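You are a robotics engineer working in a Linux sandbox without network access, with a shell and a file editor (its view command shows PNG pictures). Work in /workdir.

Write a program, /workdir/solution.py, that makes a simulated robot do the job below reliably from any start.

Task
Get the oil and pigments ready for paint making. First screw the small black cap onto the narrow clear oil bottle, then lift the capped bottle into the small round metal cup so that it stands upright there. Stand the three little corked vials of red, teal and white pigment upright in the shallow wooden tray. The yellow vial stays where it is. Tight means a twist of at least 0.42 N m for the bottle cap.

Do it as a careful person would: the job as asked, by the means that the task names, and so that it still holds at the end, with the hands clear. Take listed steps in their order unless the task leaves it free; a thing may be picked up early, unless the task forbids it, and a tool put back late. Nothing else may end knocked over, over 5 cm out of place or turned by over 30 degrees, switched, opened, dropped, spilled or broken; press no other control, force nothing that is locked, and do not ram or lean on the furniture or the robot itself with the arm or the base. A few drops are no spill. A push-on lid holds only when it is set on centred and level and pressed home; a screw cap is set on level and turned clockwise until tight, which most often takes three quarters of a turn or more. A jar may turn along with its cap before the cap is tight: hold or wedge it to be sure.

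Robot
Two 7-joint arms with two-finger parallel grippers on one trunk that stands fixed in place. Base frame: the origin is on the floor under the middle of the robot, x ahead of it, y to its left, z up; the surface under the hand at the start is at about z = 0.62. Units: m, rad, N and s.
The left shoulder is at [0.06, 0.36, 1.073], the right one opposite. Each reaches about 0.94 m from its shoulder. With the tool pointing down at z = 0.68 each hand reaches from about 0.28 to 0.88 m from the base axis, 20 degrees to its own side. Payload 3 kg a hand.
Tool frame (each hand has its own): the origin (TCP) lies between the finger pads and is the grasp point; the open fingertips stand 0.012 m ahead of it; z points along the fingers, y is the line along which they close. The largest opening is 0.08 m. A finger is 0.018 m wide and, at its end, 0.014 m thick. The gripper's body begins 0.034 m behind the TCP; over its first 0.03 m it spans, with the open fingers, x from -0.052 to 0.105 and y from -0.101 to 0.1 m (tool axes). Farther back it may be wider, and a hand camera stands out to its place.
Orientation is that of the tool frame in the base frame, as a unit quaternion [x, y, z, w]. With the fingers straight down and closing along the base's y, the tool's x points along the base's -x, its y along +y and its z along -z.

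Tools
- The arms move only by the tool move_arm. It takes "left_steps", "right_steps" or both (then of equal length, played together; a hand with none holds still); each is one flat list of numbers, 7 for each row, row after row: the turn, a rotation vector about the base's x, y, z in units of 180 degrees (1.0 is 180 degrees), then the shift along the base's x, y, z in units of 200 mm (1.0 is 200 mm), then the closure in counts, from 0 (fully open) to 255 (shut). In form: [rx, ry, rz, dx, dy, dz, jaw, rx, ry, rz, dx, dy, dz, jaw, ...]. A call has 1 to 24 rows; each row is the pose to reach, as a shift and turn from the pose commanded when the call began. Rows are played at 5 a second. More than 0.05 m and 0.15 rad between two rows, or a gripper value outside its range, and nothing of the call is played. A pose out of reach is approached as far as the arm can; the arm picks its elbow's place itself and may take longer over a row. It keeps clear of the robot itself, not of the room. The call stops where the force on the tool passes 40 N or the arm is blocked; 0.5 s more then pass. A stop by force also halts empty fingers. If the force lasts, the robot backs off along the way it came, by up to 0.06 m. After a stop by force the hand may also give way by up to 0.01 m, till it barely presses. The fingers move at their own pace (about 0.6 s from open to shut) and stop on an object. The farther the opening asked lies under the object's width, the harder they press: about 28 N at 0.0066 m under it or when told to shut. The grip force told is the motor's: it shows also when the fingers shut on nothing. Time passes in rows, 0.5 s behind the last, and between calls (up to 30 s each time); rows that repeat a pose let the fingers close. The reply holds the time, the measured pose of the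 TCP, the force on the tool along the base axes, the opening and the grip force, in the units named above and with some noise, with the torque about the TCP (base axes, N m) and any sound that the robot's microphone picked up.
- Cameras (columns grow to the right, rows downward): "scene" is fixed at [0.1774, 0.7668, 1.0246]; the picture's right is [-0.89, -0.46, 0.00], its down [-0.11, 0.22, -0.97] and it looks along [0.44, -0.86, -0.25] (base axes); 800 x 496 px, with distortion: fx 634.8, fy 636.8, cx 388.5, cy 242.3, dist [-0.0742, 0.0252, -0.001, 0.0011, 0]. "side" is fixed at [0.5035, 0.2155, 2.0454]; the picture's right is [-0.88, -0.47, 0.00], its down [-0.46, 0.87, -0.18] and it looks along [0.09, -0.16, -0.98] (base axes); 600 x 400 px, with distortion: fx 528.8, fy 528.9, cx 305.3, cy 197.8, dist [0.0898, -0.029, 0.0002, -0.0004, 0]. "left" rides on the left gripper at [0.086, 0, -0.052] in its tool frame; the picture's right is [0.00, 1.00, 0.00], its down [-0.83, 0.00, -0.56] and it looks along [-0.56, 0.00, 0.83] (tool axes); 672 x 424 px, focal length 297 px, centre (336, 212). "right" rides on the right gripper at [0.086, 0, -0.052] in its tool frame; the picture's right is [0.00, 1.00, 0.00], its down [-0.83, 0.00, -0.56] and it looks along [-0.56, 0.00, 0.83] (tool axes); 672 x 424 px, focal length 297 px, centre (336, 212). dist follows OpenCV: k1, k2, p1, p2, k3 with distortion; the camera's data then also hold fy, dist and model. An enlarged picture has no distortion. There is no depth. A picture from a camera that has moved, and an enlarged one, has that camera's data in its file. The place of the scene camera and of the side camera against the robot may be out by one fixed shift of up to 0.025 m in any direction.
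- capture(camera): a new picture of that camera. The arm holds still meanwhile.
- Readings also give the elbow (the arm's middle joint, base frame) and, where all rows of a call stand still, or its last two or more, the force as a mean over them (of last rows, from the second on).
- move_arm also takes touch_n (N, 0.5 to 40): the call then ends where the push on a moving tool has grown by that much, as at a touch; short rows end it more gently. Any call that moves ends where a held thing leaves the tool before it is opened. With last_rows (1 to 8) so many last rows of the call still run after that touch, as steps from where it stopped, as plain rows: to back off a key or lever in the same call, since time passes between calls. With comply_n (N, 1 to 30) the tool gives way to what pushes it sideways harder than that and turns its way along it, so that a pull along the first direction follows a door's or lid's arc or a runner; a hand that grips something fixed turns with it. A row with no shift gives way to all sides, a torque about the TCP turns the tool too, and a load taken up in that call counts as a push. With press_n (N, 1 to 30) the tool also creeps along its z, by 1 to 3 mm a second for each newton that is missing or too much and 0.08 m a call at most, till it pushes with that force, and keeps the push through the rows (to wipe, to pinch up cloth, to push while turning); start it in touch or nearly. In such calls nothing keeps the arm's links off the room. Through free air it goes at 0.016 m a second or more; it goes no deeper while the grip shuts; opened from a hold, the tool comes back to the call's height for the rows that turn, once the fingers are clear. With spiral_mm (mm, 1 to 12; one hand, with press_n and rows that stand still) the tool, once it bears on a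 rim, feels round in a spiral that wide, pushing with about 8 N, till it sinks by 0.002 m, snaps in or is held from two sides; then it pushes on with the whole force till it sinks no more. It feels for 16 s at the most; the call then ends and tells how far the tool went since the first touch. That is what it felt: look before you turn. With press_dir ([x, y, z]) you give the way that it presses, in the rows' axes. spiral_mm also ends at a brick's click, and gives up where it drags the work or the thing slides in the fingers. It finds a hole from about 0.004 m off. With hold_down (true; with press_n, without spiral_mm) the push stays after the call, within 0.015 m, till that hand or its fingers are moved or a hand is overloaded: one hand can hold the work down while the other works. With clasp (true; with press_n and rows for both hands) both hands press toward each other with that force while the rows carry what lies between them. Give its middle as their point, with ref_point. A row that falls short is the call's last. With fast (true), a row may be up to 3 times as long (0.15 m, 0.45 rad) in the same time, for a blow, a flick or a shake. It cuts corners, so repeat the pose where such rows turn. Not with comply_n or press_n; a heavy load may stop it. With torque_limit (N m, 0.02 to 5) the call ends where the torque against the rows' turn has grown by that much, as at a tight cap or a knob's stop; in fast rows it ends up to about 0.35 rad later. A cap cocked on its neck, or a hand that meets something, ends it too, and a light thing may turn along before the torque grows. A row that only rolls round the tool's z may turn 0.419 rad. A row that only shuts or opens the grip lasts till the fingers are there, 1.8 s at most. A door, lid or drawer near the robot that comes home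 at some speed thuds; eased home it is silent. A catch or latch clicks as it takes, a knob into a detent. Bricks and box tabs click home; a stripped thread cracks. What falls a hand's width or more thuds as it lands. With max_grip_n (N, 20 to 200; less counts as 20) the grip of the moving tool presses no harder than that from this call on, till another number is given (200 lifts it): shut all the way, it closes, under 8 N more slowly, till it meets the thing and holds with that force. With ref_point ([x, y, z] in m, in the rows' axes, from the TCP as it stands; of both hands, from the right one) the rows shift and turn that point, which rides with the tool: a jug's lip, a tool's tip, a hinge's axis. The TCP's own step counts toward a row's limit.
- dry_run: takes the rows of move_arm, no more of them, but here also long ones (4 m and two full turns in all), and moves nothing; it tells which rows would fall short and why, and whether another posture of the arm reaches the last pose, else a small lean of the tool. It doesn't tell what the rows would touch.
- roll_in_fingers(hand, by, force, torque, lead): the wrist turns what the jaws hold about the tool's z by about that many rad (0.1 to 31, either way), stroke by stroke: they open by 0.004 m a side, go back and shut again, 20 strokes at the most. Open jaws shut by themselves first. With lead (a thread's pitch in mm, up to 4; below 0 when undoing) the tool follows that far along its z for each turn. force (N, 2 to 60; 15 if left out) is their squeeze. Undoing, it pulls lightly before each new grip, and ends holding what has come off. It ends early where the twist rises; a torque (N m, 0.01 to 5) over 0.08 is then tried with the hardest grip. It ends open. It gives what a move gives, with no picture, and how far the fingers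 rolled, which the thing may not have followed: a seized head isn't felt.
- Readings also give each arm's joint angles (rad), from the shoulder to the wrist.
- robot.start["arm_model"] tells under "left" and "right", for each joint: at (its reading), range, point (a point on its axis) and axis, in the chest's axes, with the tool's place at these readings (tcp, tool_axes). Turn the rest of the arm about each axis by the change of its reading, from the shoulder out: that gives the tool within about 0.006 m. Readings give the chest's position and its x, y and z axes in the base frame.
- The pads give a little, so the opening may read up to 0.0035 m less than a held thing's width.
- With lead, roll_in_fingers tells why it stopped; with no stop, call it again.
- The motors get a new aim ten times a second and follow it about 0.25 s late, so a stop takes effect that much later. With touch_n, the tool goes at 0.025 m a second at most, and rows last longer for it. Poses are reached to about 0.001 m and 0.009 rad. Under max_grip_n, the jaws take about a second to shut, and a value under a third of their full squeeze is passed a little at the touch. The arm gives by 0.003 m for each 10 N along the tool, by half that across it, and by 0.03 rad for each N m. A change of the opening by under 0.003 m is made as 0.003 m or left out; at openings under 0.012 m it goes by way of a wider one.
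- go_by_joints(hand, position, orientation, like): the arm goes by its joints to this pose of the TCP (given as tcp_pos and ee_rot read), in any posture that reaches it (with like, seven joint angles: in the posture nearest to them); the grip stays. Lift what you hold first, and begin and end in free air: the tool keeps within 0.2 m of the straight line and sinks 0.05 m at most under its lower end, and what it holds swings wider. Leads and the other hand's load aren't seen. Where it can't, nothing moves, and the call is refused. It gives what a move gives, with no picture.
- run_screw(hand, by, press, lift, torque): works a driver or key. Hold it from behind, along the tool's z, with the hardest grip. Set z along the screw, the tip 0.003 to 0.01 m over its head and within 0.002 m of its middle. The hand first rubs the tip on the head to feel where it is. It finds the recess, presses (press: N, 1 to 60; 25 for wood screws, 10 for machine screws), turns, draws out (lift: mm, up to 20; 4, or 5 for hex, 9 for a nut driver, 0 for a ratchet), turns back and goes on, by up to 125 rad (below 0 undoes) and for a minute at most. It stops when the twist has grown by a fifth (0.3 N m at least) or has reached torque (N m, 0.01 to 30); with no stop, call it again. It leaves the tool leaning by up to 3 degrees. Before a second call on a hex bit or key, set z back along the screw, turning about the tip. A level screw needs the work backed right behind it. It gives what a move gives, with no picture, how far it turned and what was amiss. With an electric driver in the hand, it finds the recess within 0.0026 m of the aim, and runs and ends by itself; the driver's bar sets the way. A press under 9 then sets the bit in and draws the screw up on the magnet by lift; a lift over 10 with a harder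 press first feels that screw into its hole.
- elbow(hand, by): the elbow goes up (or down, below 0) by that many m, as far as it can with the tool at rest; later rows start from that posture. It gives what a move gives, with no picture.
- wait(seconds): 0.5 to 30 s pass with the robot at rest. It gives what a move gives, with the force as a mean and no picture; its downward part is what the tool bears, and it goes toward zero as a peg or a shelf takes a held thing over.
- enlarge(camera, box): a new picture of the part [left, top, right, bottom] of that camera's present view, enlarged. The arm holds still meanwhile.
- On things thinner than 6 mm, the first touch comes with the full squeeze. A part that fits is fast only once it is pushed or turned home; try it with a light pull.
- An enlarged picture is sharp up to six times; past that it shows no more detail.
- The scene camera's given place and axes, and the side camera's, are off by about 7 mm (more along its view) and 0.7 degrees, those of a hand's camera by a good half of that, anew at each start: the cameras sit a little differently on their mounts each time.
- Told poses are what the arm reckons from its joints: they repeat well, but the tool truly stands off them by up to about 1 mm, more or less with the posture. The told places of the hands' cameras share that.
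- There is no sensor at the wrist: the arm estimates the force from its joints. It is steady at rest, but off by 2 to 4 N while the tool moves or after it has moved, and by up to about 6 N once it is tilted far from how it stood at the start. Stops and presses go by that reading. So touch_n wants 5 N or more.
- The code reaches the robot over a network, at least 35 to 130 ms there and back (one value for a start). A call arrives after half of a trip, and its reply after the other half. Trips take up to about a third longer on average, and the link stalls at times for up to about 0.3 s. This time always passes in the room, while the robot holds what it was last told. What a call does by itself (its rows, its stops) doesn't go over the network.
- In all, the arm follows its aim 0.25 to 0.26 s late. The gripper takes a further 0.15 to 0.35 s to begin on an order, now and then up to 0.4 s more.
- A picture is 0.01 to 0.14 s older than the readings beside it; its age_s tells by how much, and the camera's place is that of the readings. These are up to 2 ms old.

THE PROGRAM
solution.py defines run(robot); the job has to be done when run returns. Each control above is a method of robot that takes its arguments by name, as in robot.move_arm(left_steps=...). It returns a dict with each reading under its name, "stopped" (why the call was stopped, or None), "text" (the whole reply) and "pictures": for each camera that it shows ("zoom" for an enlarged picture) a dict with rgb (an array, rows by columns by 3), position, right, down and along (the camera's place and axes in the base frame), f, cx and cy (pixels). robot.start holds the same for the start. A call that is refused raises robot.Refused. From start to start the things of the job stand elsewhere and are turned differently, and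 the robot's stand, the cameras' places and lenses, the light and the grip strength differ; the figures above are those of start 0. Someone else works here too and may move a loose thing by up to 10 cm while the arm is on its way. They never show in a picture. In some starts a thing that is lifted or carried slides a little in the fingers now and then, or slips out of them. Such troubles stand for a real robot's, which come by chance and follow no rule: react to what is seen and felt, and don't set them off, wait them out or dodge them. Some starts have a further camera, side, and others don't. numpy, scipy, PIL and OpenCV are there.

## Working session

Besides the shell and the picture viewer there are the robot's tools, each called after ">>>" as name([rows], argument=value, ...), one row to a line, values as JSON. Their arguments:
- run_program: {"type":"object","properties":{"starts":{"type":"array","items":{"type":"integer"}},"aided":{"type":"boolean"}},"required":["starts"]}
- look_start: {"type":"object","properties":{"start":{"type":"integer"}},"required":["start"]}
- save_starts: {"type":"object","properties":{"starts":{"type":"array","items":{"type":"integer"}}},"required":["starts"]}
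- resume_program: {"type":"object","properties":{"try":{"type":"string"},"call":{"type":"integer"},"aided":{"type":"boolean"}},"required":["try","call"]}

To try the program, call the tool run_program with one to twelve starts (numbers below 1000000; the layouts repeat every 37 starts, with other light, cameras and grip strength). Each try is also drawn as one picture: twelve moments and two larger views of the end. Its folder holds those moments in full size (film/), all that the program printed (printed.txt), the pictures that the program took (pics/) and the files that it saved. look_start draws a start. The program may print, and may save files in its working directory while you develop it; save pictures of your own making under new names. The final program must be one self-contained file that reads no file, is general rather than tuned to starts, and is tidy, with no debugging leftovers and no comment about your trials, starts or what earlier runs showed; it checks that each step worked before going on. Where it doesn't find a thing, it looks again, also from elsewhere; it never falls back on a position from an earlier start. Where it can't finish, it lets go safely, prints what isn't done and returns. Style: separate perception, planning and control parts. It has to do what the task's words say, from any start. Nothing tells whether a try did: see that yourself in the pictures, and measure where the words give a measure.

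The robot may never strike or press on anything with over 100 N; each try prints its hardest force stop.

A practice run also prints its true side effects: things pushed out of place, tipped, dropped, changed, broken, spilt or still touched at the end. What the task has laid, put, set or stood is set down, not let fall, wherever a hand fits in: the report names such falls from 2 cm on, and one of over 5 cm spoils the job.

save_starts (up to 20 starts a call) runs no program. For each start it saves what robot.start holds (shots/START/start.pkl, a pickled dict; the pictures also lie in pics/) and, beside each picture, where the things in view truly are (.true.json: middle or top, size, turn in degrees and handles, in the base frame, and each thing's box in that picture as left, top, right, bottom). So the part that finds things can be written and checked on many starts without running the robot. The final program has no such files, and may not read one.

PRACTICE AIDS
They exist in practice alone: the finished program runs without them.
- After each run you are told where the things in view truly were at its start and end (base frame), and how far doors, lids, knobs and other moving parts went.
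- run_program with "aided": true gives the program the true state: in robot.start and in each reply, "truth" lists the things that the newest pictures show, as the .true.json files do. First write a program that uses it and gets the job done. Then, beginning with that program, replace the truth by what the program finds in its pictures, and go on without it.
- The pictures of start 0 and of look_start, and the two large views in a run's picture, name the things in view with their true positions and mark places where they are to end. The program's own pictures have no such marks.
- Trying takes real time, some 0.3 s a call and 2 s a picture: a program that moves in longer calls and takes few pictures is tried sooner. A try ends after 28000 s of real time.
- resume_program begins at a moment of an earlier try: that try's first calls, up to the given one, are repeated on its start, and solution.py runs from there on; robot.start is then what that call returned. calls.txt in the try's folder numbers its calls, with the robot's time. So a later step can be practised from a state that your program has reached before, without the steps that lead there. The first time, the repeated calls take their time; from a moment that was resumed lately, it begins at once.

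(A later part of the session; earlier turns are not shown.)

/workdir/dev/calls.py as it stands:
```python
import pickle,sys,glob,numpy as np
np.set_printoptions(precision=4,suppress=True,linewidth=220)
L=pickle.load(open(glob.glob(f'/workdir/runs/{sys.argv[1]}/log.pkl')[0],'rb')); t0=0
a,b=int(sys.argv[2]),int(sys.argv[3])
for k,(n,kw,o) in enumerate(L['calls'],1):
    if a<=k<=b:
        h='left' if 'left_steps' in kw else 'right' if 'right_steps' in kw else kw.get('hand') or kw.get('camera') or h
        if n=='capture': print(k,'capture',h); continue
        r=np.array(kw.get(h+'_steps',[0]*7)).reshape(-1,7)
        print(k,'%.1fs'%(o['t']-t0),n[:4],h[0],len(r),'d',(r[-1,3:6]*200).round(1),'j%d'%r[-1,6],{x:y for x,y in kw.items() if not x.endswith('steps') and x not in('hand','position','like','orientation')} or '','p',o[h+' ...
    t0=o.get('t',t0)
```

```bash
cd /workdir && for s in 14 15 16; do echo == $s; grep -v "no free way" runs/020_start$s/trace.txt | cut -c1-130; done; cd dev; python3 calls.py 020_start14 48 52; python3 calls.py 020_start14 104 109;  python3 calls.py 020_start15 22 27
```

```text
== 14
#17 t20 pick bottle left tilt0 [0.479 0.291 0.781] c0.0
#25 t60 set_down left [0.532 0.287 0.62 ]
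#27 t64    height -0.1
#30 t67 hold_bottle None left tilt-88 [0.529 0.289 0.688] c0.0
#41 t84 pick cap right tilt0 [0.559 0.11  0.634] c1.3
#50 t100 Trouble: a move was stopped: stopped in row 6 (right hand): the held thing left the tool; the commanded pose is now the m
#50 t100 put_aside right
#51 t102 Trouble: the cap slipped out of the fingers
#55 t108 overview
#62 t121   v21 cap found [0.555 0.134 0.628] [0. 0. 1.]
#63 t121 hold_bottle None left tilt-88 [0.528 0.29  0.688] c0.0
#73 t138 pick cap right tilt0 [0.556 0.134 0.634] c0.6
#88 t160    height 10.3
#89 t166 screw_cap right
#109 t203 overview
#109 t203 overview
#109 t203 overview
#109 t203 overview
#109 t203 overview
#109 t203 overview
#109 t203 overview
#109 t203 overview
#109 t203 overview
#109 t203 Not done: the bottle does not stand in the cup
#109 t203 Not done: vials that do not stand in the tray: red, teal, white
#109 t203 Not done: the hands are not back and the work is not checked
#109 t203 END views 31 sim 203 real 794
== 15
#17 t20 pick bottle left tilt0 [0.59  0.185 0.781] c0.0
#25 t60 set_down left [0.562 0.227 0.62 ]
#26 t62    height 16.9
#26 t62 Trouble: the bottle did not come to rest where it should
#26 t62 put_aside left
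#30 t66 set_down left [0.562 0.227 0.62 ]
#31 t68    height 16.4
#31 t68 Trouble: the bottle did not come to rest where it should
#31 t68 put_aside left
#35 t73 set_down left [0.562 0.227 0.62 ]
#36 t74    height 16.6
#36 t74 Trouble: the bottle did not come to rest where it should
#37 t75    height 16.2
#40 t79 overview
#42 t81   v15 bottle found [0.557 0.24  0.704] [0. 0. 1.]
#43 t81 hold_bottle None left tilt-88 [0.554 0.243 0.688] c0.0
#52 t99 pick cap right tilt0 [0.56  0.11  0.634] c0.0
#65 t122    height -0.6
#65 t122 screw_cap right
#89 t167 pick bottle right tilt15 [0.557 0.24  0.784] c0.5
#100 t184 set_down right [ 0.829 -0.072  0.628]
#103 t191    height 0.3
#106 t194 pick teal right tilt0 [ 0.733 -0.303  0.655] c0.1
#118 t211 set_down right [ 0.695 -0.13   0.625]
#120 t217    height 0.4
#123 t220 pick red right tilt0 [ 0.421 -0.086  0.655] c0.0
#136 t239 set_down right [ 0.653 -0.135  0.625]
#138 t243    height -0.0
#141 t246 pick white right tilt0 [ 0.632 -0.373  0.655] c0.1
#153 t267 set_down right [ 0.662 -0.091  0.625]
#155 t273    height -0.2
#158 t276 overview
#163 t281 END views 47 sim 281 real 988
== 16
#17 t20 pick bottle left tilt0 [0.581 0.271 0.781] c0.0
#25 t60 set_down left [0.552 0.257 0.62 ]
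#27 t63    height 0.1
#30 t66 hold_bottle None left tilt-88 [0.548 0.259 0.688] c0.0
#39 t82 pick cap right tilt0 [0.609 0.11  0.634] c0.2
#56 t105    height 9.4
#57 t111 screw_cap right
#80 t153 pick bottle left tilt-45 [0.551 0.257 0.784] c1.8
#93 t173 set_down left [0.869 0.064 0.628]
#96 t180    height 0.0
#102 t190 pick white right tilt0 [ 0.543 -0.062  0.655] c0.0
#114 t206 set_down right [ 0.742 -0.094  0.625]
#116 t210    height 0.0
#119 t213 pick red right tilt15 [0.668 0.143 0.655] c0.6
#131 t232 set_down right [ 0.791 -0.123  0.625]
#132 t235    height 15.8
#132 t235 Trouble: the red did not come to rest where it should
#132 t235 put_aside right
#136 t241   v37 tray moved 9.2 [ 0.756 -0.129  0.635] [0. 0. 1.]
#136 t241 set_down right [ 0.712 -0.273  0.62 ]
#138 t244    height 15.8
#138 t244 Trouble: the red did not come to rest where it should
#138 t244 put_aside right
#142 t249 set_down right [ 0.712 -0.273  0.62 ]
#143 t250    height 15.7
#143 t250 Trouble: the red did not come to rest where it should
#144 t251    height 15.7
#147 t254 overview
#150 t258   v39 red found [ 0.713 -0.275  0.648] [0. 0. 1.]
#151 t258 pick red right tilt0 [ 0.712 -0.272  0.655] c0.1
#162 t275   v44 white moved 6.9 [ 0.74  -0.101  0.654] [-0.  0.  1.]
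#162 t275 set_down right [ 0.776 -0.124  0.625]
#165 t280    height 0.0
#168 t283 pick teal right tilt0 [ 0.499 -0.168  0.655] c0.0
#181 t303 set_down right [ 0.743 -0.154  0.625]
#184 t308    height 0.1
#187 t311 overview
#194 t320 END views 54 sim 320 real 1069
48 1.8s move r 1 d [0. 0. 0.] j255  p [0.5582, 0.1094, 0.6344] F [1.6, 0.8, -0.6] T [-0.23, 0.17, 0.11] op 0.0328 
49 1.3s move r 2 d [ 0.  0. 16.] j255  p [0.558, 0.1098, 0.6505] F [1.1, -0.2, -1.4] T [-0.02, 0.22, 0.03] op 0.0328 
50 1.5s move r 10 d [ -8.2  55.4 170.6] j255  p [0.5539, 0.1418, 0.7351] F [1.2, 0.6, -0.7] T [-0.19, 0.2, -0.08] op 0.0227 stopped in row 6 (right hand): the held thing left the tool; the commanded 
51 2.6s move r 4 d [  0.    0.  -56.1] j255  p [0.5534, 0.1418, 0.679] F [2.1, 0.6, 1.0] T [-0.06, 0.24, -0.1] op 0.0 
52 1.2s move r 1 d [0. 0. 0.] j216  p [0.5541, 0.1417, 0.6788] F [0.3, 1.8, 0.8] T [-0.23, 0.05, -0.13] op 0.0119 
104 0.7s move r 1 d [0. 0. 0.] j255  p [0.5303, 0.286, 0.7888] F [1.9, -0.2, -1.0] T [-0.17, 0.35, 0.59] op 0.0328 
105 1.2s move r 1 d [0. 0. 0.] j114  p [0.5302, 0.286, 0.7887] F [0.6, 0.4, -0.5] T [-0.08, 0.2, 0.0] op 0.0439 
106 1.8s move r 6 d [-1.8 -0.2 78. ] j114  p [0.5287, 0.2857, 0.8664] F [1.9, 1.2, 0.4] T [-0.22, 0.26, 0.03] op 0.0439 
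107 1.3s move l 1 d [0. 0. 0.] j15  p [0.528, 0.2888, 0.6881] F [0.0, 1.0, -1.7] T [-0.48, 0.05, -0.26] op 0.0749 
108 1.4s move l 4 d [-41.7  34.8   0. ] j15  p [0.4865, 0.3231, 0.6883] F [-0.4, 2.9, -1.3] T [-0.57, 0.11, -0.3] op 0.0749 
109 2.0s move l 7 d [-0.3  0.3 90. ] j15  p [0.4861, 0.3237, 0.7778] F [-0.7, 1.8, -0.3] T [-0.61, 0.23, -0.35] op 0.0749 
22 1.3s move l 1 d [0. 0. 0.] j255  p [0.5886, 0.1849, 0.7809] F [0.4, 0.1, 0.0] T [-0.02, -0.15, 0.21] op 0.0279 
23 1.3s move l 2 d [ 0.  0. 16.] j255  p [0.5882, 0.1853, 0.7964] F [1.1, -0.2, -4.5] T [0.12, 0.0, 0.21] op 0.0279 
24 1.4s move l 3 d [-27.   41.9   0. ] j255  p [0.5627, 0.2273, 0.7978] F [1.3, 1.4, 0.2] T [-0.14, -0.06, 0.12] op 0.0274 
25 capture left
26 1.3s move l 2 d [ 0.  0. -6.] j255 {'touch_n': 7} p [0.5626, 0.2268, 0.7979] F [1.4, 0.6, -3.2] T [0.02, 0.2, 0.12] op 0.0274 stopped in row 2 (left hand): the force on the tool changed by as much as w
27 1.4s move l 4 d [-0.6  0.2 58.1] j255  p [0.5615, 0.2274, 0.8558] F [0.7, -0.6, -3.4] T [0.15, 0.0, 0.07] op 0.0274 
```

```bash
cd /workdir && ls && wc -l parts/* && cat parts/0_common.py
```

```text
build.py
dev
mont.py
old
parts
pics
runs
shots
solution.py
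start0
tools_lay.py
tools_lay2.py
  164 parts/0_common.py
  522 parts/1_perception.py
  673 parts/2_planning.py
  533 parts/3_control.py
 1892 total
"""Cap the oil bottle, stand it in the metal cup, and stand three pigment vials in the tray.

The file has four parts: what the things look like and measure, perception (hand cameras),
planning (kinematics, clearances, grips and routes) and control (moves, checks and the job).
"""
import heapq
from collections import Counter
from dataclasses import dataclass, field, replace
from functools import partial
from itertools import combinations, product

import cv2
import numpy as np
from scipy.spatial.transform import Rotation

# ======================================================================================
# The things and the bench
# ======================================================================================

HANDS = ("left", "right")
OTHER = {"left": "right", "right": "left"}
SIDE = {"left": 1.0, "right": -1.0}
UP = np.array([0.0, 0.0, 1.0])
BENCH_Z = 0.62

VIALS = ("red", "teal", "white")
TRAY_HALF = np.array([0.0825, 0.0675])
TRAY_HEIGHT, TRAY_WALL, TRAY_FLOOR = 0.03, 0.008, 0.005
CUP_FLOOR = 0.008
NECK_TOP, RING_HEIGHT, BODY_HEIGHT = 0.168, 0.1512, 0.07
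FAN_FOOT, FAN_HEAD, FAN_HEAD_HEIGHT, FAN_HEAD_AHEAD = 0.1, 0.14, 0.265, 0.025


@dataclass(frozen=True, eq=False)
class Shape:
    """A round thing as a stack of (radius, bottom, top), and where the fingers take it."""
    stack: tuple
    grip_height: float = 0.0
    grip_width: float = 0.0

    @property
    def radius(self):
        return self.stack[0][0]

    @property
    def height(self):
        return self.stack[-1][2]


VIAL = Shape(((0.012, 0.0, 0.045), (0.0093, 0.045, 0.057)), 0.035, 0.024)
CAP = Shape(((0.017, 0.0, 0.016),), 0.014, 0.034)
CUP = Shape(((0.04, 0.0, 0.06),))
OPEN_BOTTLE = Shape(((0.032, 0.0, 0.115), (0.026, 0.115, 0.135), (0.017, 0.135, NECK_TOP)), 0.161, 0.028)
CAPPED_BOTTLE = Shape(OPEN_BOTTLE.stack[:2] + ((0.017, 0.135, 0.172),), 0.164, 0.034)
TRAY = Shape(((float(np.hypot(*TRAY_HALF)), 0.0, TRAY_HEIGHT),))
SHAPES = dict(tray=TRAY, cup=CUP, bottle=OPEN_BOTTLE, red=VIAL, teal=VIAL, yellow=VIAL, white=VIAL, cap=CAP)


@dataclass
class Thing:
    """A loose thing: pos is the middle of its foot, the third column of rot is its axis."""
    name: str
    shape: Shape
    pos: np.ndarray
    rot: np.ndarray = field(default_factory=lambda: np.eye(3))

    @property
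    def axis(self):
        return self.rot[:, 2]

    @property
    def upright(self):
        return self.axis[2] > 0.9

    @property
    def lying(self):
        return abs(self.axis[2]) < 0.7

    @property
    def middle(self):
        return self.pos + self.axis * self.shape.height / 2

    @property
    def grip_point(self):
        return self.pos + self.axis * min(self.shape.grip_height, np.inf if self.upright else BODY_HEIGHT)

    @property
    def grip_width(self):
        return self.shape.grip_width if self.upright else 2 * self.shape.radius

    def sole(self, up=UP):
        """The point under the thing's middle that is level with its lowest point."""
        return self.middle - up * (abs(self.axis @ up) * self.shape.height / 2 + norm(np.cross(self.axis, up)) * self.shape.radius)

    def turned(self, rotation):
        return replace(self, pos=self.middle + rotation @ (self.pos - self.middle), rot=rotation @ self.rot)

    def local(self, points):
        return (points - self.pos) @ self.rot

    def seen_from(self, pos, rot):
        """The thing in the frame of a tool at that pose."""
        return replace(self, pos=(self.pos - pos) @ rot, rot=rot.T @ self.rot)

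    def carried_to(self, pos, rot):
        """The thing, given in the tool's frame, with the tool at that pose."""
        return replace(self, pos=pos + rot @ self.pos, rot=rot @ self.rot)


@dataclass
class Bench:
    """The bench top's corners, the fan's foot, and the footprints of whatever else stands on it."""
    low: np.ndarray
    high: np.ndarray
    fan: np.ndarray = None
    clutter: tuple = ()

    def holds(self, points, margin):
        return ((points[..., :2] >= self.low + margin) & (points[..., :2] <= self.high - margin)).all(-1)


class Trouble(Exception):
    """A step did not go as planned; the job looks again and starts that step anew."""


def norm(v):
    return np.linalg.norm(v, axis=-1)


def unit(v):
    return v / np.maximum(norm(v), 1e-12)[..., None]


def ramp(value, low, high):
    return np.clip((value - low) / (high - low), 0, 1)


def turn(vector):
    """Rotation matrices from rotation vectors of any batch shape."""
    vector = np.asarray(vector, float)
    return Rotation.from_rotvec(vector.reshape(-1, 3)).as_matrix().reshape(vector.shape + (3,))


def turn_between(start, end):
    """Rotation vectors, in base axes, that take the orientations start to end."""
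    delta = end @ np.swapaxes(start, -1, -2)
    return Rotation.from_matrix(delta.reshape(-1, 3, 3)).as_rotvec().reshape(delta.shape[:-1])


def yawed(angle):
    return turn(np.multiply.outer(angle, UP))


def aligning(axis, target=UP):
    """The smallest rotation that lays axis along target."""
    return turn(unit(np.cross(axis, target)) * np.arccos(np.clip(axis @ target, -1, 1)))


def tool_rotation(heading, tilt):
    """Fingers down and closing across heading, then swung toward heading by tilt.

    The camera is on the low side of the hand for a positive tilt, on the high side for a negative one.
    """
    return yawed(heading) @ turn(np.multiply.outer(tilt, [0.0, -1.0, 0.0])) @ np.diag([-1.0, 1.0, -1.0])
```

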